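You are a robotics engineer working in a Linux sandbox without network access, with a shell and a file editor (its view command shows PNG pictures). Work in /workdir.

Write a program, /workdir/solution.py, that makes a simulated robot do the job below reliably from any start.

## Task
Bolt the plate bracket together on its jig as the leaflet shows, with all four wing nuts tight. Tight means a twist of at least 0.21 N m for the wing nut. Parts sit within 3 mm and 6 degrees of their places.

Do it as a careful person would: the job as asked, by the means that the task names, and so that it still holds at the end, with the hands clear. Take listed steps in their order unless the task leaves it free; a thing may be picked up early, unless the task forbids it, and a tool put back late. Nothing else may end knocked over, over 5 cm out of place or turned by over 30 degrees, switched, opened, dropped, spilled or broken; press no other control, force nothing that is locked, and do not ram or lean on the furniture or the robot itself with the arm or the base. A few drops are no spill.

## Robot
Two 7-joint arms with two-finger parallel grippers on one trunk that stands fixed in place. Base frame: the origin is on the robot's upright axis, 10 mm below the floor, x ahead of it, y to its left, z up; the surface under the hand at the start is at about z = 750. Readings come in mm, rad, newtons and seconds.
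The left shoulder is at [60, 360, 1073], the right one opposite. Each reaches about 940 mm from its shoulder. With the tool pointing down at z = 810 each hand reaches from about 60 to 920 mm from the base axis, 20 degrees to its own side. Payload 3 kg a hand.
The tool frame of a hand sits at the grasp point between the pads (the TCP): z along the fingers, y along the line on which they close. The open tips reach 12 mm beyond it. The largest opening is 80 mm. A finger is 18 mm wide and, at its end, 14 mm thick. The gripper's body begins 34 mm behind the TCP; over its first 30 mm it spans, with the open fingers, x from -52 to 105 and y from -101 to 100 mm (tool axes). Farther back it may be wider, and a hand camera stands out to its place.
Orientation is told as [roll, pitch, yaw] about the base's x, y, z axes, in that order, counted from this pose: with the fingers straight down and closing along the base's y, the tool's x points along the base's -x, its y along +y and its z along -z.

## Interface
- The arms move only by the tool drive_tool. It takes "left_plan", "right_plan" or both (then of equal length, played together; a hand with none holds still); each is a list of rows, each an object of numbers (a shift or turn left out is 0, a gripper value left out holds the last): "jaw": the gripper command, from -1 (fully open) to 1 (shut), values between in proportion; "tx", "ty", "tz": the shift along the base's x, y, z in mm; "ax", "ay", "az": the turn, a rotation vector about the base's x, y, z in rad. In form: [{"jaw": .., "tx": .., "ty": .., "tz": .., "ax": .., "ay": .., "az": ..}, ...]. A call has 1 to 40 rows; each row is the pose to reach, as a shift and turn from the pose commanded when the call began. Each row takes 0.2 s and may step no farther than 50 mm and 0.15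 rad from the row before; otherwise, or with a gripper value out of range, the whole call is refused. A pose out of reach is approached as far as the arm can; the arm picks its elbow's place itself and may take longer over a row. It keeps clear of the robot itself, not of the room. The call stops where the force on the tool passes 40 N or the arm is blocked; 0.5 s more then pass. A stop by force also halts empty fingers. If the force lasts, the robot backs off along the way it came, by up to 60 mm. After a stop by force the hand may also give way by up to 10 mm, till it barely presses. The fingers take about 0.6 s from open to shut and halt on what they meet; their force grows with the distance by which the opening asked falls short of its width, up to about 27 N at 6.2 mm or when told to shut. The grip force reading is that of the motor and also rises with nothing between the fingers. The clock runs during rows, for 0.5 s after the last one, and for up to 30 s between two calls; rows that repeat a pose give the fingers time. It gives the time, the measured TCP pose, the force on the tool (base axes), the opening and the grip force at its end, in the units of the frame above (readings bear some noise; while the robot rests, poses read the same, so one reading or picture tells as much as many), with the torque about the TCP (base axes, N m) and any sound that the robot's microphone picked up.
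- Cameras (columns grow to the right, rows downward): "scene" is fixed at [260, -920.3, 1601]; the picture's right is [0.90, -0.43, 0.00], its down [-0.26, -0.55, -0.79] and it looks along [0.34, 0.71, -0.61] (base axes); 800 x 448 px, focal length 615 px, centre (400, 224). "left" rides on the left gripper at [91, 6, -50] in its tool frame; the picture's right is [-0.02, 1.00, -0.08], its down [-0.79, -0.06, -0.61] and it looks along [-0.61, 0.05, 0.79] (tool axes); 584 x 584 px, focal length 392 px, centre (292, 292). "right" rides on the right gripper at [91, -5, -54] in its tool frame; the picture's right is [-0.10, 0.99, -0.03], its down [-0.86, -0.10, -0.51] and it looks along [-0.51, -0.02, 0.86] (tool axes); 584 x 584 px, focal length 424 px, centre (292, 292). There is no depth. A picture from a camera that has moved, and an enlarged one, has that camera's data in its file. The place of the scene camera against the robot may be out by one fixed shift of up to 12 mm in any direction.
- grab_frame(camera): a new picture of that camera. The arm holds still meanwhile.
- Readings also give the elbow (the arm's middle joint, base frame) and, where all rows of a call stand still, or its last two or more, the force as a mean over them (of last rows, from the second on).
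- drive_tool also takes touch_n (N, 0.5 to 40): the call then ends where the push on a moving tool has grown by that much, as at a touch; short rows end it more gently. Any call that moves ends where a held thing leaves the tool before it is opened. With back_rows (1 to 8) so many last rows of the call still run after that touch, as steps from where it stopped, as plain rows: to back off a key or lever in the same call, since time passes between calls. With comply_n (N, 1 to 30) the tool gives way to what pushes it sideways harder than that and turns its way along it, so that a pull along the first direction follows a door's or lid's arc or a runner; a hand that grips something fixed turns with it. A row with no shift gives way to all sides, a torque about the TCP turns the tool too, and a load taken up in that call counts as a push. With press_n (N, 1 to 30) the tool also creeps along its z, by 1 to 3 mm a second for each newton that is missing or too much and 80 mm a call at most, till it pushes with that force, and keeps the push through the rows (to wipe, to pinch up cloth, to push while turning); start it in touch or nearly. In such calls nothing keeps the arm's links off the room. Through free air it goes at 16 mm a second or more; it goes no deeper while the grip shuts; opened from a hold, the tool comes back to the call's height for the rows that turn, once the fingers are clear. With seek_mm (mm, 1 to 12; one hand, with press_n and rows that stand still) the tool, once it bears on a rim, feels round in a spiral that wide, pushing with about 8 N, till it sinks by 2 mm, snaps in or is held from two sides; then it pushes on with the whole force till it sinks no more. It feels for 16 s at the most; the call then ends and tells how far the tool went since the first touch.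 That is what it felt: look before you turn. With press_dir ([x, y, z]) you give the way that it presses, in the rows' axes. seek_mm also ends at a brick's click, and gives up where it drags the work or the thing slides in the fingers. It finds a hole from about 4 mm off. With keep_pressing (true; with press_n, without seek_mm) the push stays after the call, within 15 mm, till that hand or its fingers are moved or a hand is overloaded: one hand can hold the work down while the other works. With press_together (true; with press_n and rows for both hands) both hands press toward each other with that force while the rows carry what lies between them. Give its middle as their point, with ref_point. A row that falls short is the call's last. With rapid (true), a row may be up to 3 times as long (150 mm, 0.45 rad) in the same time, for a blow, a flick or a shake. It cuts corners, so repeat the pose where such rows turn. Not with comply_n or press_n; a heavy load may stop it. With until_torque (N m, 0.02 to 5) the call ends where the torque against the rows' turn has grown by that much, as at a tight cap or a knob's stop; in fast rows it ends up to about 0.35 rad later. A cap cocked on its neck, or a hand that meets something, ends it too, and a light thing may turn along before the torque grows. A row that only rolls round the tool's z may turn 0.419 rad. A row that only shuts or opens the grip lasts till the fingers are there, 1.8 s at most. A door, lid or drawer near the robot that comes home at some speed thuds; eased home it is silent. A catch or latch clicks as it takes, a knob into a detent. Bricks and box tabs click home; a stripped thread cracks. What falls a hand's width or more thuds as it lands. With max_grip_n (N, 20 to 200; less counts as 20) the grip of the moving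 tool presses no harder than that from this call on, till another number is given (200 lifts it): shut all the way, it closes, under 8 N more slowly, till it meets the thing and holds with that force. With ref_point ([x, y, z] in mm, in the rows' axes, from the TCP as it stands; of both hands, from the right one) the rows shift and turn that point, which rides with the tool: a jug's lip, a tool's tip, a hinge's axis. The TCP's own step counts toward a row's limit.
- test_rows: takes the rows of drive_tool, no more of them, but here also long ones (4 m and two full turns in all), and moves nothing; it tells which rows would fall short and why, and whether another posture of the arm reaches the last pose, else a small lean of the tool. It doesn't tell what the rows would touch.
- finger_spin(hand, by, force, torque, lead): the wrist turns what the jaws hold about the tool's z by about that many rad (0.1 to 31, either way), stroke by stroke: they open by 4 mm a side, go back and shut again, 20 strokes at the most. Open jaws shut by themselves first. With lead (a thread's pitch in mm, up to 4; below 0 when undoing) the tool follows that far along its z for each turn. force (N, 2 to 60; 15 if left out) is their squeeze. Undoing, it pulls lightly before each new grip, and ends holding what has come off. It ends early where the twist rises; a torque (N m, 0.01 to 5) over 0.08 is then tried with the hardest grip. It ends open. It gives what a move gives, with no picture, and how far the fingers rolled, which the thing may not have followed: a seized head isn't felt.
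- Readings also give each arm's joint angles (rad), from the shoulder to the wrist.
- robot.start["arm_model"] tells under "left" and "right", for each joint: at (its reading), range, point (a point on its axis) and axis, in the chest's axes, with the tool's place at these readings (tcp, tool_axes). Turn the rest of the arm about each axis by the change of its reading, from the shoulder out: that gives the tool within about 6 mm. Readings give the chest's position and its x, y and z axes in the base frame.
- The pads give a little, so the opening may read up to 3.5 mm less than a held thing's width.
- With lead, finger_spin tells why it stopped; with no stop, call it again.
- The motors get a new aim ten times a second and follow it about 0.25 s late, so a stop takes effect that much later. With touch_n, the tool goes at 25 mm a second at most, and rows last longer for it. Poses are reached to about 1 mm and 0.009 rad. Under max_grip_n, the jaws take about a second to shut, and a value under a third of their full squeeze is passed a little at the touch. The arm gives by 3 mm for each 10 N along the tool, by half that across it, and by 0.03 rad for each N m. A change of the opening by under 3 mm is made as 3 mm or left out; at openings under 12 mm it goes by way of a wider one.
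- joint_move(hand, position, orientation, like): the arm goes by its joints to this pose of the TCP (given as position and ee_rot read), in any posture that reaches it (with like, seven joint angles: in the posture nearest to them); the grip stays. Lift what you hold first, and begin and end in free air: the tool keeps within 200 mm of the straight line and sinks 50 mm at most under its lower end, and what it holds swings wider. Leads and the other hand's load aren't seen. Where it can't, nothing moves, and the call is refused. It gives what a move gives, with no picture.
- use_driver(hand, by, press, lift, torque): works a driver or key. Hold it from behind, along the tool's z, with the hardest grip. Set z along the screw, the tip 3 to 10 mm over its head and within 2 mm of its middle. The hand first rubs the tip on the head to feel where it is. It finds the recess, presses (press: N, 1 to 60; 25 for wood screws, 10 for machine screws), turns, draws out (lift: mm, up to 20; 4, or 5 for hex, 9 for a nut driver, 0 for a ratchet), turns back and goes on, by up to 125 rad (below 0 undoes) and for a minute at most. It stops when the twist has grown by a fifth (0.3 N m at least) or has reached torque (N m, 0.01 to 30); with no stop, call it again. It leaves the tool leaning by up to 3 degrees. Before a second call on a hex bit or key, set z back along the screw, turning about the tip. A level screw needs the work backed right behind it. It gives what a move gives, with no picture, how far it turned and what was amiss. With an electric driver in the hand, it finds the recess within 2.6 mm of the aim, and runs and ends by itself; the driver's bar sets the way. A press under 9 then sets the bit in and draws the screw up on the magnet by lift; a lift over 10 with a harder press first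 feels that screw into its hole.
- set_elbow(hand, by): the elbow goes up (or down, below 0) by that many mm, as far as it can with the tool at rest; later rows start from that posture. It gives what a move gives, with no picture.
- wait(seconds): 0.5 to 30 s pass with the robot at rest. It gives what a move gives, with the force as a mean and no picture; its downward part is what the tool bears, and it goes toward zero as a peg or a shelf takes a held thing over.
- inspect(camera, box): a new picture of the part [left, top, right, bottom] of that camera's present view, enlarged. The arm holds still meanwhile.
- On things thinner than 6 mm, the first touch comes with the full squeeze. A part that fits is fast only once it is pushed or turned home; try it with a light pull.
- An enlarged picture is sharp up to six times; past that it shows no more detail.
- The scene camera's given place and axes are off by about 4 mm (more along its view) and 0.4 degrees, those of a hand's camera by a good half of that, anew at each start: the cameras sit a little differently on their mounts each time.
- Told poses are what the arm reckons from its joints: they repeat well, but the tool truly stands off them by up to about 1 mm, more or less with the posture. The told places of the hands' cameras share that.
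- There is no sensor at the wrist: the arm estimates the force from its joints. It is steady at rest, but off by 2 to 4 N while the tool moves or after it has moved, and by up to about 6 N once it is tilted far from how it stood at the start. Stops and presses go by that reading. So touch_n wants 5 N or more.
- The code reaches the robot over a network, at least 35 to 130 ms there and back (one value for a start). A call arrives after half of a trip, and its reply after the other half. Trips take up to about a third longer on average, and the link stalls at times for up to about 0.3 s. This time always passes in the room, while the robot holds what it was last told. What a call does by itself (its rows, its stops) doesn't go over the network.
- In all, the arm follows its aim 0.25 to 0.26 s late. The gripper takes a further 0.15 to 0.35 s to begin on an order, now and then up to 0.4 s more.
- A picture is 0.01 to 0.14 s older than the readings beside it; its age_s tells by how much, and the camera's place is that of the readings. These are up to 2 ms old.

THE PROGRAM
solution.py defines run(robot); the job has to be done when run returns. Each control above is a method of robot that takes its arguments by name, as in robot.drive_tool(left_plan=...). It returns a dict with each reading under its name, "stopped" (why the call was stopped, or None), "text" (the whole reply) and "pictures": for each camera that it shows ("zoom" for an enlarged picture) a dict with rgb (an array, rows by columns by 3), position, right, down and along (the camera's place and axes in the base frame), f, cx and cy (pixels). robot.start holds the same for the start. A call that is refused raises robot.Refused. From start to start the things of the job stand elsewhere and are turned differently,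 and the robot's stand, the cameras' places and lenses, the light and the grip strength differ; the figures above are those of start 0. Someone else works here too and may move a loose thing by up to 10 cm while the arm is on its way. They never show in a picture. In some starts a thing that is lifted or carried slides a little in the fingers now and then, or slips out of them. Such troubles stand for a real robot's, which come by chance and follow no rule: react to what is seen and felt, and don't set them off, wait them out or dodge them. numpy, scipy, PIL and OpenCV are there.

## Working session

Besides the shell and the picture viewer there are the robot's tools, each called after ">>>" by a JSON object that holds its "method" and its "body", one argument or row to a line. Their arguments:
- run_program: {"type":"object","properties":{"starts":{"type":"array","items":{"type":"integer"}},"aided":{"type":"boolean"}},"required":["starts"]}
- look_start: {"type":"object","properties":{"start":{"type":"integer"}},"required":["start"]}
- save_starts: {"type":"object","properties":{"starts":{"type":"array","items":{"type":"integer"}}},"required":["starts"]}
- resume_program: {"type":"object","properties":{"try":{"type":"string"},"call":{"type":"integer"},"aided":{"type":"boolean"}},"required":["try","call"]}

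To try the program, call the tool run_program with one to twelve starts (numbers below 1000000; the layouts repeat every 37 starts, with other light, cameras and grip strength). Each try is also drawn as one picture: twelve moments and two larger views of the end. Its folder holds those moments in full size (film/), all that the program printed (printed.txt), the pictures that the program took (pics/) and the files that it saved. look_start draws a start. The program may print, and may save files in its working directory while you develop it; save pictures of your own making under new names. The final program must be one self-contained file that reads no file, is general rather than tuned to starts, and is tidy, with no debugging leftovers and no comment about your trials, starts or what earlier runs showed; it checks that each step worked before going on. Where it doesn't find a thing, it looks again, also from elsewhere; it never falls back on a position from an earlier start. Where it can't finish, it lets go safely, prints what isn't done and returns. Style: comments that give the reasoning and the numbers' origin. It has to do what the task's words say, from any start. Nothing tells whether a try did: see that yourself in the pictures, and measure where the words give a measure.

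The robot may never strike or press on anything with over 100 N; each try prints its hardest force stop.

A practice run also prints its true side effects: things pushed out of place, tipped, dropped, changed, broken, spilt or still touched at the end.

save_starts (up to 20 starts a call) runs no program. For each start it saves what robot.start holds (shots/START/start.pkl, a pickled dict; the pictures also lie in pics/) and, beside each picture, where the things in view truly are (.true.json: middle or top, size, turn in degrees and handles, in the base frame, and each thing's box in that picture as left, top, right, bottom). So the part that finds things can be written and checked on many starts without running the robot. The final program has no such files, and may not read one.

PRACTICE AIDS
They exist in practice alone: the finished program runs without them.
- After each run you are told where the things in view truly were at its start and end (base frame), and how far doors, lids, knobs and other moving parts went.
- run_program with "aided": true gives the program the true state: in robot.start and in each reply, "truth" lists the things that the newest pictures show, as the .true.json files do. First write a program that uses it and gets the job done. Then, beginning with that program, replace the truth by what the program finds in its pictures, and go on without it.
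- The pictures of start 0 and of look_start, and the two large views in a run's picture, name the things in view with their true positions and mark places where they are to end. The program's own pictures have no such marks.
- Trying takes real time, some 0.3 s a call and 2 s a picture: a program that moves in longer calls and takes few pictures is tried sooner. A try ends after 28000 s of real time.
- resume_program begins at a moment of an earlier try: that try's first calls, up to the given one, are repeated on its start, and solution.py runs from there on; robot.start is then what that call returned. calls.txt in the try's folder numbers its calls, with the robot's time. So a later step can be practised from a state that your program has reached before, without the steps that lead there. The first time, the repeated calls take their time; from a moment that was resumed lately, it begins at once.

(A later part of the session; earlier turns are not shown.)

```bash
cd /workdir && cat src/f_bench.py src/g_plan.py
```

```text
# ---------------------------------------------------------------------------
# What lies where on the bench.
# ---------------------------------------------------------------------------

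SHEET_FACE = grid(100, 4) * (0.25, 1, 1)  # points all over a sheet's underside


class Relief:
    """The height of the topmost thing over each square mm of the table."""

    SIZE = (1400, 2000)
    CORNER = np.array([0, -900])

    def __init__(self, table, things):
        self.heights = np.full(self.SIZE, table, np.float32)
        self.widened = {0: self.heights}
        for shape, pose in things:
            for solid, (normals, offsets) in zip(shape.solids, shape.planes):
                outline = apply(pose, np.vstack(solid))[:, :2] - self.CORNER
                low = np.floor(outline.min(0)).astype(int)
                mask = np.zeros(np.ceil(outline.max(0)).astype(int) - low + 1, np.uint8)
                cv2.fillConvexPoly(mask, cv2.convexHull(np.round(outline - low)[:, ::-1].astype(np.int32)), 1)
                cells = np.argwhere(mask) + low
                normals = normals @ pose[:3, :3].T
                upper = normals[:, 2] > 0.2
                normals, offsets = normals[upper], offsets[upper] + normals[upper] @ pose[:3, 3]
                tops = ((offsets - (cells + self.CORNER) @ normals[:, :2].T) / normals[:, 2]).min(1)
                cells = tuple(np.clip(cells, 0, np.array(self.SIZE) - 1).T)
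                self.heights[cells] = np.maximum(self.heights[cells], tops)

    def under(self, points, margin=0):
        """The greatest height within the margin (mm) of each point."""
        if margin not in self.widened:
            disc = cv2.getStructuringElement(cv2.MORPH_ELLIPSE, (2 * margin + 1,) * 2)
            self.widened[margin] = cv2.dilate(self.heights, disc)
        cells = (np.asarray(points)[..., :2] - self.CORNER + 0.5).astype(int)
        return self.widened[margin].take(cells @ (self.SIZE[1], 1), mode="clip")

    def clearance(self, points, margin):
        return np.min(points[:, 2] - self.under(points, margin))

    def drop(self, points, eye):
        """One view leaves a thing's distance open: the shift along the line of sight that brings it
        to bear on what lies under its middle."""
        shifts = np.outer(np.arange(-70, 70, 0.5), unit(points.mean(0) - eye))
        moved = np.vstack([np.r_[points[:, :2].mean(0), points[:, 2].min()], points]) + shifts[:, None]
        sunk = moved[..., 2] < self.under(moved)
        free = np.flatnonzero(~sunk[:sunk[:, 0].argmax()].any(1))
        return shifts[free[-1]] if len(free) else np.zeros(3)

    def landed(self, shape, pose, eye):
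        points = apply(pose, shape.points[::5])
        points[:, :2] -= 1.5 * unit((points - points.mean(0))[:, :2])  # it may graze what stands beside it
        return shift(self.drop(points, eye)) @ pose

    def laid(self, sheet_pose):
        """How a sheet comes to lie there: in the plane above all things that puts its middle lowest."""
        level = placed(turn(0, 0, heading(sheet_pose[:3, 1]) - np.pi / 2), sheet_pose[:3, 3])
        heights = self.under(apply(level, SHEET_FACE))
        rise_x, rise_y, level[2, 3] = linprog(UP, -(SHEET_FACE + UP), -heights, bounds=(None, None)).x
        return level @ aligning(UP, (-rise_x, -rise_y, 1))


class Bench:
    def __init__(self, board, leaflet_pose):
        self.level, self.leaflet = board[2, 3], leaflet_pose
        self.loose, self.fitted = [], []
        self.last_loss, self.searched = apply(board, (-60, -400, 0)), False  # a search starts among the pegs
        self.lay_board(board)

    def lay_board(self, board):
        self.board = board
        self.fixtures = [(JIG, board), (LEAFLET, self.leaflet)] + [
            (shape, board @ pose) for shape, poses in ((PEG, PEGS), (WOOD_RING, WOOD_RINGS), (REST, RESTS))
            for pose in poses]
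        self.bare = self.relief([])

    def parts(self, without=None):
        return [part for part in self.loose + self.fitted if part is not without]

    def things(self, parts):
        return self.fixtures + [(part.shape, part.pose) for part in parts]

    def relief(self, parts):
        return Relief(self.level + TABLE, [(BOARD, self.board)] + self.things(parts))

    def ground(self, without=None):
        """The relief of all that a part may lie on."""
        return self.relief([part for part in self.parts(without) if part.kind in SHEETS])

    def missing(self, kinds):
        return [kind for kind in kinds if sum(part.kind is kind for part in self.parts()) < kind.count]

    def on_table(self, points):
        x, y, _ = apply(inverse(self.board), points).T
        return (x > TABLE_EDGE) & (np.abs(y) < TABLE_END)

    def on_jig(self, part):
        x, y, _ = apply(inverse(self.board) @ part.pose, part.shape.points).T
        return np.any((np.abs(x) < 40) & (np.abs(y) < 115))

    def holds(self, part):
        """Whether a part is on the table, and not one of those drawn on the leaflet."""
        x, y, _ = apply(inverse(self.leaflet), part.middle)
        return self.on_table(part.middle) and (x < 0 or abs(y) > LEAFLET.corners[:, 1].max())

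    def settle(self, part, pose):
        """Note a part's measured pose: either end up if both are alike, and on what
        bears it. Gives False if that pose lies sunk in the ground, and so can't be."""
        if part.kind not in (BOLT, NUT) and pose[2, 2] < 0:
            pose = pose @ about(part.shape.middle, turn(np.pi, 0, 0))
        gap = self.ground(part).clearance(apply(pose, part.shape.corners), 0)
        part.pose = shift(0, 0, -gap) @ pose if abs(gap) < 2 else pose
        return np.mean(apply(pose, part.shape.corners)[:, 2] < self.bare.under(apply(pose, part.shape.corners)) - 2) < 0.1

    def is_new(self, part):
        return all(np.linalg.norm(other.middle - part.middle) > 8 + part.shape.radius / 8
                   for other in self.parts() if other.kind is part.kind)

    def add(self, part):
        """Note a newly seen part, unless a known one fills its place."""
        if self.is_new(part):
            self.settle(part, part.pose)
            self.loose.append(part)

    def strike(self, part):
        """Forget a part that isn't where it was."""
        (self.fitted if part in self.fitted else self.loose).remove(part)
        self.last_loss, self.searched = part.middle, False

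    def unexplained(self, view):
        """The view without the edges of the known things."""
        known, label = np.zeros((2, *view.rgb.shape[:2]), np.uint8)
        for shape, pose in [(BOARD, self.board)] + self.things(self.parts()) + view.screens:
            bears = shape in (BOARD, JIG, PLATE.shape, LINER.shape)  # something may lie on these
            view.fill(known, shape.solids[bears:], pose)
            if bears:
                view.trace(known, shape, pose, 0 if shape is BOARD else 2, 1)
        view.fill(label, [[LABEL]], self.board)
        if label.any():  # its print is black
            known |= label & (view.rgb.max(2) < 0.4 * np.percentile(view.rgb.max(2)[label > 0], 80))
        return view.masked(cv2.dilate(known, np.ones((11, 11), np.uint8)))

    def clue(self, view, examined):
        """The most marked new place where the view has edges of no known thing that run
        in more than one direction (shadows of long things run in one), or None."""
        edges = self.unexplained(view).strong_edges
        edges[edges] = self.on_table(view.on_level(np.argwhere(edges)[:, ::-1], self.level + TABLE))
        scale = 1 / view.pixel_size(view.on_level(np.array(edges.shape) / 2, self.level))
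        angle = view.edge_pixels[1]
        total, cosine, sine = (cv2.GaussianBlur((edges * weight).astype(np.float32), (0, 0), 7 * scale) * scale
                               for weight in (1, np.cos(2 * angle), np.sin(2 * angle)))
        crossing = total - np.hypot(cosine, sine)  # mm of edge for each square mm; a part has 0.06 or more
        crossing[crossing < 0.7 * cv2.dilate(crossing, np.ones((int(24 * scale),) * 2, np.uint8))] = 0
        for place in examined:
            cv2.circle(crossing, view.project(place).clip(-9999, 9999).astype(int).tolist(), int(17 * scale), 0, -1)
        place = view.on_level(cv2.minMaxLoc(crossing)[3], self.level + 8)
        return place + self.ground().drop(place[None] - 8 * UP, view.eye - 8 * UP) if crossing.max() > 0.025 else None

    def identify(self, view, place, kinds):
        """The small part that best explains the edges at a place, if any does."""
        ground, relief, pixel = self.ground(), self.relief(self.parts()), view.project(place)
        level = np.median(ground.under(place + grid(15, 5)))

        def match(kind, attitudes, span):
            shape, doubt = kind.shape, (3, 3, 1, span, span, 0.2)
            spots = view.on_level(pixel, level + np.array([apply(pose, shape.middle)[2:] for pose in attitudes]))
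            guesses = [shift(x, y, level) @ pose for (x, y, _), pose in zip(spots, attitudes)]
            pose, support = search([view], shape, guesses, grid(max(15, shape.radius), 1), doubt)
            if support > 0.25:
                pose, support = tumble([view], shape, ground.landed(shape, pose, view.eye), doubt, (span,))
            part = Part(kind, ground.landed(shape, pose, view.eye), support, view.eye)
            propped = kind.rests_level(pose, 20) or np.ptp(relief.under(part.middle + ring(shape.radius, 0))) > 1
            return [part] if support > SEEN and propped and self.holds(part) and view.allows(shape, pose) else []

        found = [part for kind in kinds for attitudes in (kind.standing, kind.lying) if attitudes
                 for part in match(kind, attitudes, 0.12)]
        if not any(part.certain for part in found) and np.ptp(relief.under(place + grid(24, 3))) > 1:
            found += [part for kind in self.missing(kinds) or kinds for part in match(kind, kind.leaning, 0.25)]
        # A washer's edges are a part of a spacer's: weigh by their length. A nut seldom balances on its wings.
        return max(found, default=None, key=lambda part: (part.support - 0.4 - 0.08 * (tilt(part.pose) > 150 * DEG))
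                   * len(part.shape.edges(part.pose, view.eye)[0]))

    def identify_sheet(self, view, place):
        """The best fit of a missing plate or liner within 200 mm of a place, if there is any."""
        view, doubt, found = self.unexplained(view), (5, 5, 2, 0.03, 0.03, 0.1), []
        for level in (REST_TOP, 0, 30, 50):  # on its rests, on the board, or fallen across other things
            guesses = [shift(*place[:2], self.level + level) @ turn(0, 0, yaw * DEG) for yaw in range(0, 180, 3)]
            pose, support = search([view], LINER.shape, guesses, grid(200, 4), doubt, 2.5)
            if support < SURE:
                pose, support = tumble([view], LINER.shape, pose, (5, 5, 8, 0.2, 0.2, 0.1), (0.4, 0.1))
            slots = fit([view], SLOTS, pose @ shift(0, 0, 1), (1, 1, 1, 0.01, 0.01, 0.01))
            kind, pose = (PLATE, slots[0]) if slots[1] > HINTED else (LINER, pose)
            part = Part(kind, *fit([view], kind.shape, pose, doubt, 3), view.eye)
            if part.support > SEEN and self.missing([kind]) and self.holds(part) and self.is_new(part):
                found.append(part)
                if part.certain:
                    break
        return max(found, key=lambda part: part.support, default=None)


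# ---------------------------------------------------------------------------
# Choosing how to take a part and where to put it. Costs are 0 for what is
# easy and grow by about 1 with each thing that is close to failing.
# ---------------------------------------------------------------------------

FIT, STAND, SHIFT = "fit", "stand up", "shift"
WING_GRIP = np.array([(18.0, 0, 14.4), (10.7, 0, 18.6)])  # the pads' middles, so far out that they clear the hub by 3 mm
PLAY = 4.0  # between each open finger and the part
DODGES = ([(0, 0, 0)], [(0, 0, 10), (0, 0, 18)], list(itertools.product((-7, -4, 4, 7), (0,), (0, 18))),
          list(itertools.product((-3, 0, 3), (-14, 14), (0, 18))))  # tried in turn; see grips
Pinch = collections.namedtuple("Pinch", "ends bite leans uses risk", defaults=[0])
Grip = collections.namedtuple("Grip", "cost arm tool width opening uses")
Move = collections.namedtuple("Move", "cost part grip use")
Nudge = collections.namedtuple("Nudge", "arm tool way press")


def pinches(part):
    """The ways to take a part: the two points that the pads meet, how far past them the
    fingertips should reach, the leans (degrees) about that line, and what it is good for."""
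    kind, pose = part.kind, part.pose
    wide = (0, 6, -6, 13, -13, 22, -22, 32, -32)

    def across(z, width, direction):
        return apply(pose, (0, 0, z)) + np.outer((-0.5, 0.5), width * direction)

    if kind in SHEETS:
        return [Pinch(across(kind.height / 2, 56, pose[:3, 0]) + along * pose[:3, 1],
                      7 if kind is PLATE else 4, wide[:5], (SHIFT,) if along else (FIT, SHIFT))
                for along in range(-88, 89, 22)]
    if kind is NUT:
        tips, hub = across(11.8, 32.2, pose[:3, 0]), Pinch(across(4, 13, pose[:3, 1]), 3, wide, (SHIFT,))
        if part.upright:
            return [Pinch(tips, 7, (0,), (FIT, SHIFT)), Pinch(tips, 7, wide[1:], (SHIFT,)), hub]
        # On its hub's side a nut rolls till one tip touches the board, and that tip may slip under
        # the finger. The raised wing, taken across its nearly parallel edges, is the safer hold.
        risk = 3 if abs(pose[2, 2]) < 0.3 else 0
        return [Pinch(tips, 14, (0,), (STAND,), risk), Pinch(tips, 7, wide, (SHIFT,), risk), hub] + [
            pinch for side in (1, -1) for pinch in (
                Pinch(apply(pose, WING_GRIP * (side, 1, 1)), 7, (0, -8, -14), (STAND, SHIFT)),
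                Pinch(across(8.2, 16.5, pose[:3, 2]) + 7 * side * pose[:3, 0], 6, wide, (SHIFT,), 1))]
    if part.upright:
        z, width, bite = {BOLT: (32, 6, 7), SPACER: (10, 18, 6), WASHER: (0.8, 18, 3)}[kind]
        return [Pinch(across(z, width, yaw[:3, 0]), bite, wide, (FIT, SHIFT)) for yaw in YAWS[:12]]
    side = unit(np.cross(pose[:3, 2], UP))
    if kind is BOLT:
        return [Pinch(across(28, 6, side), 6, (-24, -28, -32), (STAND,))] + [
            Pinch(across(z, width, direction), 5, wide, (SHIFT,)) for z, width, direction
            in ((18, 6, side), (30, 6, side), (2, 11.5, side), (BOLT_LENGTH / 2, BOLT_LENGTH, pose[:3, 2]))]
    return [Pinch(across(8, 18, side), 7, wide, (STAND, SHIFT)), Pinch(across(8, 16, pose[:3, 2]), 5, wide, (SHIFT,))]


def crowding(relief, tool, fingers):
    """The cost of how near the hand comes to other things."""
    gap = relief.clearance(apply(tool, BODY_SKIN), 6)
    if gap < 2:
        return np.inf
    return np.interp(gap, (2, 10), (1, 0)) + 0.4 * sum(relief.clearance(fingers, margin) < -1 for margin in (3, 6))


def within_reach(arm, tool):
    """The cost of a pose and the pose, leaned outward by the few degrees that the pads
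    forgive if the arm can't take it otherwise."""
    for lean in range(8):
        axis = np.cross(unit((tool[:3, 3] - arm.shoulder) * (1, 1, 0)), UP)
        pose = about(tool[:3, 3], turn(axis * lean * DEG)) @ tool if lean else tool
        strain = arm.strain(pose)
        if np.isfinite(strain) or not 760 < np.linalg.norm((tool[:3, 3] - arm.shoulder)[:2]) < 960:
            break
    return strain + 0.5 * lean, pose


def grips(part, arms, relief, dodges):
    """The grips in which the arms can take a part, the best first. To get at a part that lies
    against or across something, a dodge moves the pads sideways (mm), turns them (degrees),
    or cants the hand along with the part's slope (by up to so many degrees)."""
    found = []
    for pinch, flip, play, dodge in itertools.product(pinches(part), (1, -1), (PLAY, PLAY / 2), dodges):
        offset, skew, cant = np.multiply(dodge, (1, DEG, DEG))
        line = flip * (pinch.ends[1] - pinch.ends[0])
        slope = np.arcsin(unit(line)[2])
        cant = np.clip(slope, -cant, cant)
        if abs(slope - cant) > 32 * DEG:  # steeper than friction holds
            continue
        width = np.linalg.norm(line) * np.cos(slope - cant)
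        depth = pinch.bite + width / 2 * np.tan(abs(slope - cant)) - FINGERTIP
        opening = max(14, round(width + 2 * play))  # smaller openings can't be set directly
        sweep = np.vstack([finger_skin(round(width)), finger_skin(opening)])
        square = shift(pinch.ends.mean(0)) @ turn(0, 0, heading(line) + skew - np.pi / 2) @ turn(cant, 0, 0)
        uses = [use for use in pinch.uses if use == SHIFT or not any(dodge)]
        for lean in pinch.leans if uses else ():
            # On a leaning pad the low corner reaches deepest; what is stood up sticks out foot first.
            aside = 0 if part.upright else 4 if lean < -15 else -4 if lean > 15 or pinch.uses == (STAND,) else 0
            tool = square @ turn(0, lean * DEG, 0) @ DOWN @ shift(offset - aside, 0, depth)
            # The fingertips may just touch what the part lies on.
            tool[2, 3] += max(0, -0.8 - relief.clearance(apply(tool, sweep), round(play / 2)))
            ends = apply(inverse(tool), pinch.ends)
            bite = min(FINGERTIP - ends[:, 2].max(), PAD - np.abs(ends[:, 0]).max())
            if bite < 0.7:
                continue
            cost = (pinch.risk + crowding(relief, tool, apply(tool, sweep)) + np.interp(bite, (0.7, 3), (1.5, 0))
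                    + np.interp(abs(slope - cant) / DEG, (20, 32), (0, 4))
                    + (PLAY - play) / 2 + (abs(lean) / 20 if part.upright or STAND not in pinch.uses else 0)
                    + np.interp(np.linalg.norm(pinch.ends.mean(0) - part.middle), (20, 90), (0, 2))
                    + sum(np.linalg.norm(tool - failed) < 3 and tool[:3, 0] @ failed[:3, 0] > 0.9
                          for failed in part.failed_grips))
            for arm in arms:
                strain, pose = within_reach(arm, tool)
                if np.isfinite(cost + strain):
                    found.append(Grip(cost + strain, arm, pose, width, opening, uses))
    return sorted(found, key=lambda grip: grip.cost)


class Planner:
    """Plans for one part, whose seat is a pose in the board's frame."""

    def __init__(self, bench, arms, part, seat, others=None):
        self.bench, self.arms, self.part, self.seat = bench, arms, part, seat
        self.relief = bench.relief(bench.parts(without=part) if others is None else others)

    def spots(self):
        """Free places to set the part down, with costs, for an arm that can then fit it."""
        board, kind = self.bench.board, self.part.kind
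        goal = apply(board, self.seat[:3, 3])
        fitter = min(self.arms, key=lambda arm: np.linalg.norm(goal - arm.shoulder))
        if kind is WASHER:  # on a rest its rim stands free for the fingers
            points, radii = [apply(board @ rest, (x, 0, REST_TOP)) for rest in RESTS for x in (-10, 10)], (12, 30)
        else:
            points, radii = apply(board, grid(380, 20)), (22, 44)
        free = self.relief.heights < points[0][2] + 0.5
        if kind is not WASHER:
            free &= self.relief.heights > self.bench.level - 0.5
        room = cv2.distanceTransform(free.astype(np.uint8), cv2.DIST_L2, 3)
        spots = []
        for point in points:
            radius = room[tuple((point[:2] - Relief.CORNER).astype(int))]
            cost = np.interp(radius, radii, (2, 0), left=np.inf) + within_reach(fitter, fitter.posed(point))[0]
            if np.isfinite(cost):
                spots.append((cost + np.linalg.norm(point - (goal + self.part.middle) / 2) / 500, point))
        return sorted(spots, key=lambda spot: spot[0])

    def fittings(self, arm, hold):
        """Poses of the tool that bring the part onto its seat; a nut with the wrist wound back for a long turn."""
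        kind, seat = self.part.kind, self.bench.board @ self.seat
        if kind is NUT:
            return [(0, seat @ turn(0, 0, arm.wound_back - arm.attitude(seat @ inverse(hold))[1]) @ inverse(hold))]
        return [(0, seat @ yaw @ inverse(hold)) for yaw in YAWS[::24 // kind.fold]]

    def set_downs(self, arm, tool, hold, use):
        """Poses of the tool that set the part down: level as it was taken, or tipped about
        the fingers' line toward upright. The hand's body stops that tipping near 55 degrees;
        the part falls the rest of the way by itself, if it is well short of the angle at
        which it would topple back: 47 degrees for a nut or spacer, 18 for a bolt."""
        kind = self.part.kind
        if kind in SHEETS:
            poses = [self.bench.board @ cradle @ yaw for cradle in CRADLES for yaw in YAWS[::12]]
            slant = rotvec(aligning(-hold[2, :3], UP))  # in the fingers; the hand may have no room to level all of it
            return [(2 * share, shift(0, 0, 0.5 + 24 * share * np.linalg.norm(slant)) @ pose @ turn(share * slant) @ inverse(hold))
                    for share in (0, 0.3, 0.6) for pose in poses if self.relief.clearance(apply(pose, SHEET_FACE), 6) > -1]
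        tips = [(1, np.eye(4))]
        if self.part.upright:
            tips.append((0, aligning((tool @ hold)[:3, 2], UP)))
        if use == STAND:
            axis = (tool @ hold)[:3, 2] * (np.sign(hold[0, 2]) if kind is SPACER else 1)
            whole = np.arctan2(abs(np.cross(axis, UP) @ tool[:3, 1]), axis[2])
            most = (9 if kind is BOLT else 38) * DEG
            tips = [turn(tool[:3, 1] * (whole - short)) for short in np.linspace(0.2, 1, 9) * most]
            shares = [np.arccos(tip[2, :3] @ axis) / most for tip in tips]
            tips = [(3 * share ** 3, tip) for share, tip in zip(shares, tips) if 0.35 < share < 1.01]
            # From upside down a nut takes several goes, by way of the other attitudes in which it rests.
            tips += [(2 + steady, turn(tool[:3, 1] * (whole - steady - 4 * DEG)))
                     for steady in set(kind.steady_tilts) if 0 < steady < np.arccos(axis[2]) - 20 * DEG]
        options = []
        for extra, tip in tips:
            for yaw in YAWS[::2]:
                pose = kind.resting(yaw @ tip @ tool @ hold)
                # Lying with its foot away from the robot, a part is easiest to stand up.
                askew = 0 if use == STAND or self.part.upright else 1 + pose[0, 2]
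                options.append((extra + askew, pose @ inverse(hold)))
        spots = [(cost, point) for cost, point in self.spots if np.linalg.norm((point - arm.shoulder)[:2]) < 810][:60]
        return ((cost + extra, shift(point + 0.5 * UP) @ pose) for (cost, point), (extra, pose)
                in sorted(itertools.product(spots, options), key=lambda pair: pair[0][0] + pair[1][0]))

    def release(self, grip, hold, use, bound=np.inf):
        """The cost and the tool's pose of the best place to let go, if it costs less than the bound."""
        if use == STAND and self.part.kind is not SPACER and hold[0, 2] < -0.2:
            return np.inf, None  # that would tip the camera into the board
        if use == FIT and self.seat[1, 3] not in grip.arm.stations and len(grip.arm.stations) < len(STATIONS):
            return np.inf, None
        sweep = np.vstack([finger_skin(round(grip.width)), finger_skin(round(grip.width + 2 * PLAY))])
        best = np.inf, None
        for cost, tool in self.fittings(grip.arm, hold) if use == FIT else self.set_downs(grip.arm, grip.tool, hold, use):
            if cost > min(bound, best[0]) - 0.1:
                break
            strain, tool = within_reach(grip.arm, tool) if use == FIT else (grip.arm.strain(tool), tool)
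            if cost + strain >= min(bound, best[0]):
                continue
            fall = max(0, 0.5 - self.relief.clearance(apply(tool, sweep), 1))
            if fall > 5:
                continue
            tool = shift(0, 0, fall) @ tool
            swing = abs(grip.arm.attitude(tool)[1] - grip.arm.attitude(grip.tool)[1])
            cost += strain + fall / 5 + swing / 20 + crowding(self.relief, tool, apply(tool, sweep))
            if cost < min(bound, best[0]):
                best = cost, tool
        return best

    def move(self, arms, uses):
        """The best next move with the part: the one that gets on with the job, unless
        setting it down at a better place first makes that much easier."""
        part, best = self.part, Move(np.inf, self.part, None, None)
        for dodges in DODGES:
            options = grips(part, arms, self.relief, dodges)
            for use, grip in itertools.product(uses, options):
                detour = 0 if use != SHIFT else 20 if part.staged else 3
                if use in grip.uses and detour + grip.cost < best.cost - 0.3:
                    hold = inverse(grip.tool) @ part.pose
                    cost = detour + grip.cost + self.release(grip, hold, use, best.cost - detour - grip.cost)[0]
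                    if cost < best.cost:
                        best = Move(cost, part, grip, use)
            if best.cost < 7:
                break
        return best

    def slides(self, least):
        """Free paths on which the part can slide: first the shortest ones to where it can be taken, then the longest."""
        part, paths = self.part, []
        points = apply(part.pose, part.shape.points[::3])
        for length, yaw in itertools.product((20, 40, 70, 110), YAWS[::6 if part.kind in SHEETS else 2]):
            way = (turn(0, 0, heading(part.pose[:3, 1])) @ yaw)[:3, 0] * length
            path = np.linspace(0 * way, way, 1 + length // 3)
            # It may graze things by 2 mm, and go on lying under what it lies under now.
            beneath = np.min([self.relief.under(points + path[:, None] + aside) for aside in ring(2.5, 0, 4)], 0)
            sunk = points[:, 2] + 2 < beneath
            if np.mean(sunk & ~sunk[0], 1).max() < 0.01 and self.bench.on_table(points + way).all():
                pose = shift(path[-3]) @ part.pose  # the fingers start a little behind it
                moved = Part(part.kind, self.relief.laid(pose) if part.kind in SHEETS else pose, part.support)
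                costs = [grip.cost for grip in grips(moved, self.arms, self.relief, DODGES[0] + DODGES[1])]
                from_jig = np.linalg.norm(moved.middle - self.bench.board[:3, 3])
                paths.append((min(costs) + length / 30 if costs and length >= least else 30 - (length + from_jig) / 60, path))
        return [path for _, path in sorted(paths, key=lambda entry: entry[0])]

    def pushes(self, own, path):
        """Poses of the shut fingers squarely behind the part, as low as the path allows."""
        part, ahead = self.part, turn(0, 0, heading(path[-1]))
        for aside, yaw in itertools.product((0, 3, -3, 6, -6, 9, -9), YAWS[::6]):
            tool = shift(part.middle) @ ahead @ shift(0, aside, 0) @ yaw @ DOWN
            while own.clearance(apply(tool, SHUT_TIPS), 4) < 0:
                tool = shift(-ahead[:3, 0]) @ tool
            tool[2, 3] = self.relief.under(apply(tool, SHUT_TIPS) + path[:, None], 2).max() + 0.3 + FINGERTIP
            if np.percentile(own.under(apply(tool, SHUT_TIPS) + 14 * ahead[:3, 0]), 90) > tool[2, 3] - FINGERTIP + 2.5:
                yield tool, None

    def drags(self, own, path):
        """Poses of the shut fingers on top of the part, nearest to its middle first. Not for
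        what may bear on the stack: 1 N on its edge tips it."""
        part, found = self.part, []
        for yaw, aside in itertools.product(YAWS, grid(24, 2)) if own.heights.max() < self.bench.level + SOCKET_TOP else ():
            tool = shift(part.middle + aside) @ turn(0, 0, heading(path[-1])) @ yaw @ DOWN
            tips = apply(tool, SHUT_TIPS)
            tops = own.under(tips)
            borne = tops > tops.max() - 0.5
            if borne.sum() > 1 and tops.max() > self.relief.under(tips + path[:, None], 2).max() + 0.5:
                tool[2, 3] = tops.max() + FINGERTIP
                found.append((np.linalg.norm((tips[borne].mean(0) - part.middle)[:2]) + np.linalg.norm(aside) / 5, tool))
        yield from ((tool, 5) for _, tool in sorted(found, key=lambda entry: entry[0]))

    def nudge(self, least):
        """Where the fingers can't get round the part, a push or a drag that touches nothing else."""
        own, fingers = Relief(0, [(self.part.shape, self.part.pose)]), finger_skin(0)
        for path in self.slides(least):
            for tool, press in itertools.chain(self.pushes(own, path), self.drags(own, path)):
                poses = [shift(step) @ tool for step in path]
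                arm = min(self.arms, key=lambda arm: arm.strain(poses[0]) + arm.strain(poses[-1]))
                if all(arm.strain(pose) + crowding(self.relief, pose, apply(pose, fingers)) < 3
                       and self.relief.clearance(apply(pose, fingers), 2) > 0 for pose in poses):
                    return Nudge(arm, tool, path[-1], press)
        return None
```

```bash
cd /workdir && cat src/h_look.py
```

```text
# ---------------------------------------------------------------------------
# Moving about and looking. One arm works while the other waits aside.
# ---------------------------------------------------------------------------

CRUISE = 79.0  # over the board: 6 mm above a nut on its bolt's tip, and so low that nothing can fall far


class Lookout:
    def __init__(self, robot):
        self.arms = [Arm(robot, "left"), Arm(robot, "right")]
        self.out = set(self.arms)  # the arms that aren't parked
        self.rounds = 0
        # Until the jig is found, only the table's height is known (the task gives it to 10 mm).
        self.bench = Bench(shift(700, 0, 765), shift(1000, 0, 765))

    def nearest_arm(self, point):
        return min(self.arms, key=lambda arm: np.linalg.norm(point - arm.shoulder) - 150 * (arm in self.out))

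    def aloft(self, arm, pose):
        """The pose, raised till the hand and its load clear all parts and the leaflet."""
        points = apply(pose, arm.outline())
        lift = max(0, self.bench.level + CRUISE - points[:, 2].min(), 5 - self.bench.bare.clearance(points, 10))
        return shift(0, 0, lift) @ pose

    def travel(self, arm, goal, opening=None):
        """Go to above a pose, turning the way that keeps the wrist within its range."""
        for other in self.out - {arm}:
            self.park(other)
        self.cruise(arm, goal, opening)
        if arm.twisted:
            self.park(arm)
            self.cruise(arm, goal, opening)

    def cruise(self, arm, goal, opening=None):
        self.out.add(arm)
        start, end = (np.r_[self.aloft(arm, pose)[:3, 3], np.append(*arm.attitude(pose))] for pose in (arm.aim, goal))
        way = end - start
        swing = np.linalg.norm(way[3:] + (0, 0, 0, arm.bearing(end[:3]) - arm.bearing(start[:3])))
        path = [self.aloft(arm, arm.posed(step[:3], step[3:6], step[6]))
                for step in np.linspace(start, end, int(2 + max(np.linalg.norm(way[:3]) / 40, swing / 0.125)))]
        stopped = arm.drive(path, opening, rest=2)
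        if stopped:
            raise Setback(f"the {arm.side} arm was stopped on its way: {stopped}")
        if np.abs(arm.error(path[-1]) / AIM_STEP).max() > 6:
            arm.aim = arm.pose
            raise Setback(f"the {arm.side} arm fell short of a pose")

    def park(self, arm):
        x, y, _ = arm.shoulder
        self.cruise(arm, arm.posed(np.array([x + 380, 1.6 * y, self.bench.level + 260])))
        if abs(arm.joints[2]) > 0.8:  # here it has room to swing back
            arm.untwist()
        self.out.discard(arm)

    def viewpoints(self, arm, point, depth, leans=(0, 15, 30), angles=(15, 30, 42)):
        """Poses of the tool, with costs, whose camera sees a point that lies the depth
        beyond the TCP. The tool leans outward; the angles are those of the line of sight."""
        eye, found = arm.mount[:3, 3], []
        for lean, roll, angle in itertools.product(leans, YAWS[::2], angles):
            pose = (shift(point) @ turn(0, 0, arm.bearing(point)) @ turn(0, -lean * DEG, 0) @ roll @ DOWN
                    @ shift((depth - eye[2]) * np.tan(angle * DEG) - eye[0], 0, -depth))
            cost = arm.strain(pose) + abs(lean) / 50
            if np.isfinite(cost) and self.aloft(arm, pose)[2, 3] < pose[2, 3] + 1:
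                found.append((cost, pose))
        return found

    def go_to_see(self, arm, points, depth, earlier=(), part=None, **limits):
        """Go where the camera has the points in free sight, from another side than the earlier eyes."""
        middle = np.mean(points, 0)
        things = [(shape, inverse(pose)) for shape, pose in self.bench.things(self.bench.parts(without=part))
                  if np.linalg.norm(apply(pose, shape.middle) - middle) < shape.radius + 50]
        things.append((BOARD, inverse(self.bench.board)))

        def drawback(option):
            cost, pose = option
            eye = apply(pose, arm.mount[:3, 3])
            sight = unit(eye - middle)
            hidden = np.any([shape.hides(apply(back, points), apply(back, eye)) for shape, back in things], 0)
            apart = min([np.arccos(min(1, sight @ unit(other - middle))) for other in earlier], default=np.pi)
            return (cost + arm.effort(pose) / 4 + 6 * hidden.mean() + np.interp(sight[2], (0.5, 0.8), (2, 0))
                    + np.interp(apart / DEG, (0, 25, 40), (6, 1, 0)))

        options = self.viewpoints(arm, middle, depth, **limits) or self.viewpoints(arm, middle, 2 * depth, **limits)
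        if not options:
            raise Setback(f"the {arm.side} camera can't be brought to see a place")
        self.travel(arm, min(options, key=drawback)[1], None if arm.load else 70)

    def close_up(self, arm, points, margin, part=None):
        """An enlarged picture that knows which of the fitted bolts and nuts block it."""
        view = arm.look(points, margin)
        view.screens += [(other.shape, other.pose) for other in self.bench.fitted
                         if other.kind in (BOLT, NUT) and other is not part]
        return view

    def measure(self, arm, shape, guess, doubt, part=None):
        """A thing's pose from two close views, or None if it isn't within 8 mm of the guess."""
        eyes, good = [], []
        while len(good) < 2:
            if len(eyes) == len(good) + 2 + bool(good):
                return None
            middle = apply(guess, shape.middle)
            # One view leaves the distance open: the next is searched along that line of sight.
            earlier = good[0].eye if good else part and part.eye
            shifts = [] if good else [grid(8, 0.8)]
            if earlier is not None:
                shifts.append(np.outer(np.arange(-25, 25, 0.5), unit(earlier - middle)))
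            self.go_to_see(arm, (apply(guess, shape.corners[::4]) + middle) / 2 + 2 * UP, 95 + shape.radius, eyes, part)
            views = good + [self.close_up(arm, apply(guess, shape.corners), 16, part)]
            eyes.append(views[-1].eye)
            guesses = [about(middle, turn(0, 0, share * doubt[5] + end)) @ guess for share in (0, -0.5, 0.5, -1, 1)
                       for end in (0, np.pi)[:1 + shape.ragged(guess)]]  # a bolt's ends are easily mistaken
            leeway = np.multiply(doubt, (1, 1, 1 if good else 0.3, 1, 1, 1))
            pose, support = search(views, shape, guesses, np.vstack(shifts), leeway)
            if part and 0.25 < support < SURE:
                spans = (0.15,) if part.kind.rests_level(guess) and support > SEEN else (0.5, 0.15)
                pose, support = tumble(views, shape, pose, leeway, spans)
            if support > SEEN and views[-1].support(shape, pose) > SEEN:
                guess, good = pose, views
        return fit(good, shape, guess, doubt, 1)[0]

    def locate(self, arm, part):
        """Measure where a loose part lies. If it is gone, it is struck off the list."""
        lean = 0.03 if tilt(part.pose) < 3 * DEG else 0.2
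        doubt = (3, 3, 3, lean, lean, 0.03 if part.kind in SHEETS else 0.2)
        pose, part.eye = self.measure(arm, part.shape, part.pose, doubt, part), None
        if pose is None or not self.bench.settle(part, pose):
            self.bench.strike(part)
            raise Setback(f"no {part.kind.name} is where one was seen")

    def calibrate(self, arm, shape, guess):
        """Correct the camera's mount by six views of a landmark; gives the middle of its top."""
        point = apply(guess, shape.middle)
        options = [pose for cost, pose in self.viewpoints(arm, point, 120, (-25, -10, 5, 20, 35)) if cost < 1.4]

        def difference(one, other):  # leans count most: only they show the error along the tool
            return (np.linalg.norm(one[:3, 0] - other[:3, 0]) + 2.5 * np.linalg.norm(one[:3, 2] - other[:3, 2])
                    + np.linalg.norm(apply(inverse(one), point) - apply(inverse(other), point)) / 200)

        chosen = sorted(options, key=arm.effort)[:1]
        while 0 < len(chosen) < 6:
            chosen.append(max(options, key=lambda pose: min(difference(pose, other) for other in chosen)))
        views, sightings = [], []
        for pose in sorted(chosen, key=lambda pose: arm.attitude(pose)[1]):
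            self.travel(arm, pose, 70)
            view = arm.look(point, 34)
            pose, support = search([view], shape, [guess], grid(20, 0.8), (5, 5, 2, 0.001, 0.001, 0.03))
            if support > SEEN:
                views.append(view)
                sightings.append(pose)
        if len(views) < 4:
            raise Setback(f"the {arm.side} camera didn't find its landmark")
        correction, point, misses = calibrate(views, shape, sightings)
        if np.median(np.abs(misses)) > 0.3:
            raise Setback(f"the {arm.side} camera's views of its landmark disagree")
        arm.correction = arm.correction @ correction
        return point

    def find_jig(self, arm):
        """The board's rough pose, looked for all over the table and from several places."""
        doubt = (8, 8, 4, 0.002, 0.002, 0.1)
        for x, y in ((540, 150), (540, -50), (540, 350), (440, 150), (680, 150)):
            self.travel(arm, shift(x, y, self.bench.level + 320) @ DOWN, 80)
            view = arm.look((x + 200, y, self.bench.level), 1000)
            guesses = [shift(x + 180, y, z) @ turn(0, 0, yaw * DEG) for yaw in range(-16, 17, 2) for z in (742, 756)]
            pose, support = search([view], JIG, guesses, grid(260, 4), doubt, 3, 6)
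            if support > 0.6:
                return pose
        raise Setback("the jig wasn't found")

    def find_bench(self):
        """Find the board and the leaflet, calibrate both cameras and measure the sockets."""
        left, right = self.arms
        board = self.find_jig(left)
        self.bench = Bench(board, board @ shift(110, 0, TABLE))  # the leaflet at its nearest: at the board's edge
        socket = shift(0, min(STATIONS, key=lambda y: np.linalg.norm(apply(board, (0, y, 0)) - left.shoulder)), 0)
        board[:3, 3] += self.calibrate(left, SOCKET, board @ socket) - apply(board @ socket, SOCKET_TOP * UP)
        for y in (0, 100, -60):
            self.travel(left, board @ shift(-140, y, 330) @ turn(0, -8 * DEG, 0) @ DOWN, 80)
            view = left.look(apply(board, (150, 0, 0)), 1000)
            board, _ = fit([view], JIG, board, (2, 2, 0.05, 1e-5, 1e-5, 0.1), 3)
            guesses = [board @ shift(200, 0, TABLE) @ turn(0, 0, yaw * DEG) for yaw in np.arange(-30, 30, 1.5)]
            pose, support = search([view], LEAFLET, guesses, grid(150, 3), (8, 8, 1, 0.002, 0.002, 0.1), 3)
            self.bench = Bench(board, pose if support > SEEN else board @ shift(110, 0, TABLE))
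            if support > SEEN:
                break
        self.measure_sockets(left)
        self.survey(SHEETS, apply(board, (0, 250, 0)))
        self.calibrate(right, WOOD_RING, board @ WOOD_RINGS[-1])
        self.measure_sockets(right)

    def measure_sockets(self, arm):
        """Each arm misjudges its pose by up to 1 mm, so each measures the sockets that it can reach."""
        for y in STATIONS:
            guess = self.bench.board @ shift(0, y, 0)
            distances = {other: np.linalg.norm((guess[:3, 3] - other.shoulder)[:2]) for other in self.arms}
            if arm.side == "left" or distances[arm] <= max(790, min(distances.values())):
                arm.stations[y] = self.measure(arm, SOCKET, guess, (3, 3, 1, 1e-5, 1e-5, 0.003))
                if arm.stations[y] is None:
                    raise Setback("a socket wasn't found")
        self.go_to_see(arm, apply(self.bench.board, JIG.corners[4:8]), 290, angles=(24,))
        arm.overview = arm.aim
        arm.jig_seen = self.see_jig(arm)

    def see_jig(self, arm):
        """The jig's pose from the arm's overview; the last one seen, if too much of it is covered."""
        board = self.bench.board
        view = arm.look(board[:3, 3], 200)
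        view.screens += [(part.shape, part.pose) for part in self.bench.parts()]
        for reach, yaws in ((6, (0,)), (110, range(-20, 21, 2))):
            pose, support = search([view], JIG, [board @ turn(0, 0, yaw * DEG) for yaw in yaws], grid(reach, 2),
                                   (5, 5, 4, 1e-5, 1e-5, 0.05), 2)
            if support > 0.6:  # the lens errs by up to 1 %, which the fit takes for distance
                return placed(pose, view.on_level(view.project(pose[:3, 3]), self.bench.level))
        if arm.jig_seen is None:
            raise Setback("the jig wasn't seen")
        return arm.jig_seen

    def check_jig(self, arm):
        """The board lies loose on the table, and a finger that catches on it moves it. Follow any
        move that is more than the 1 mm by which the arm's posture alone can change the view."""
        self.travel(arm, arm.overview, 70)
        motion = self.see_jig(arm) @ inverse(arm.jig_seen)
        corners = apply(self.bench.board, JIG.corners)
        if np.linalg.norm(apply(motion, corners) - corners, axis=1).max() > 1.5:
            self.bench.lay_board(motion @ self.bench.board)
            for part in self.bench.parts():
                part.pose = motion @ part.pose
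            for each in self.arms:
                each.jig_seen = motion @ each.jig_seen
                each.stations = {y: motion @ pose for y, pose in each.stations.items()}

    def survey(self, kinds, near):
        """Look over the board and the table round it, tile by tile outward from a point,
        till no part of these kinds is missing. Each survey looks from another side."""
        self.rounds += 1
        bench, small = self.bench, kinds is SMALL_PARTS
        half = 75 if small else 150
        middles = ([(x, y, 0) for x in (-190, -45, 100) for y in np.arange(-504, 505, 144)] if small
                   else [(-70, y, 0) for y in (250, 0, -250)])
        middles.sort(key=lambda middle: np.linalg.norm(apply(bench.board, middle) - near) + 500 * (abs(middle[1]) > 400))
        examined = []
        for middle in middles:
            if not bench.missing(kinds):
                return
            tile = apply(bench.board, middle + grid(half, half))
            arm = self.nearest_arm(tile[4])
            aside = tile[4] + (turn(0, 0, 2.4 * (self.rounds - 1)) @ (150, 0, 250, 0))[:3]
            try:
                self.go_to_see(arm, tile + 30 * UP, 240 if small else 340, [aside], angles=(24,))
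            except Setback:
                continue
            view = arm.look(tile, 15 if small else 50)
            for part in self.examine(arm, view, examined) if small else self.sheets_in(view, tile[4]):
                with contextlib.suppress(Setback):
                    self.locate(arm, part)

    def sheets_in(self, view, place):
        """Note the plates and the liner in a view. Gives the doubtful ones."""
        doubtful = []
        while self.bench.missing(SHEETS) and (part := self.bench.identify_sheet(view, place)):
            self.bench.loose.append(part)
            doubtful += [] if part.certain else [part]
        return doubtful

    def examine(self, arm, view, examined):
        """Note the washers on the pegs, and enlarge each other place that may hold a part. Gives the doubtful ones."""
        bench, doubtful = self.bench, []
        for peg in PEGS if bench.missing([WASHER]) else ():
            guess = bench.board @ peg @ shift(0, 0, PEG_TOP)
            if view.shows(apply(guess, WASHER.shape.corners)).all():
                part = Part(WASHER, *search([view], WASHER.shape, [guess], grid(4, 1), (3, 3, 0.5, 0.01, 0.01, 0.01)), view.eye)
                if part.support > SEEN:
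                    bench.add(part)
        kinds = [kind for kind in SMALL_PARTS if sum(part.kind is kind for part in bench.fitted) < kind.count]
        while (doubtful or bench.missing(kinds)) and (place := bench.clue(view, examined)) is not None:
            examined.append(place)
            close_up = self.close_up(arm, place, 40)
            if part := bench.identify(close_up, place, kinds):
                bench.add(part)
                if not part.certain and part in bench.loose:
                    doubtful.append(part)
        return doubtful
```

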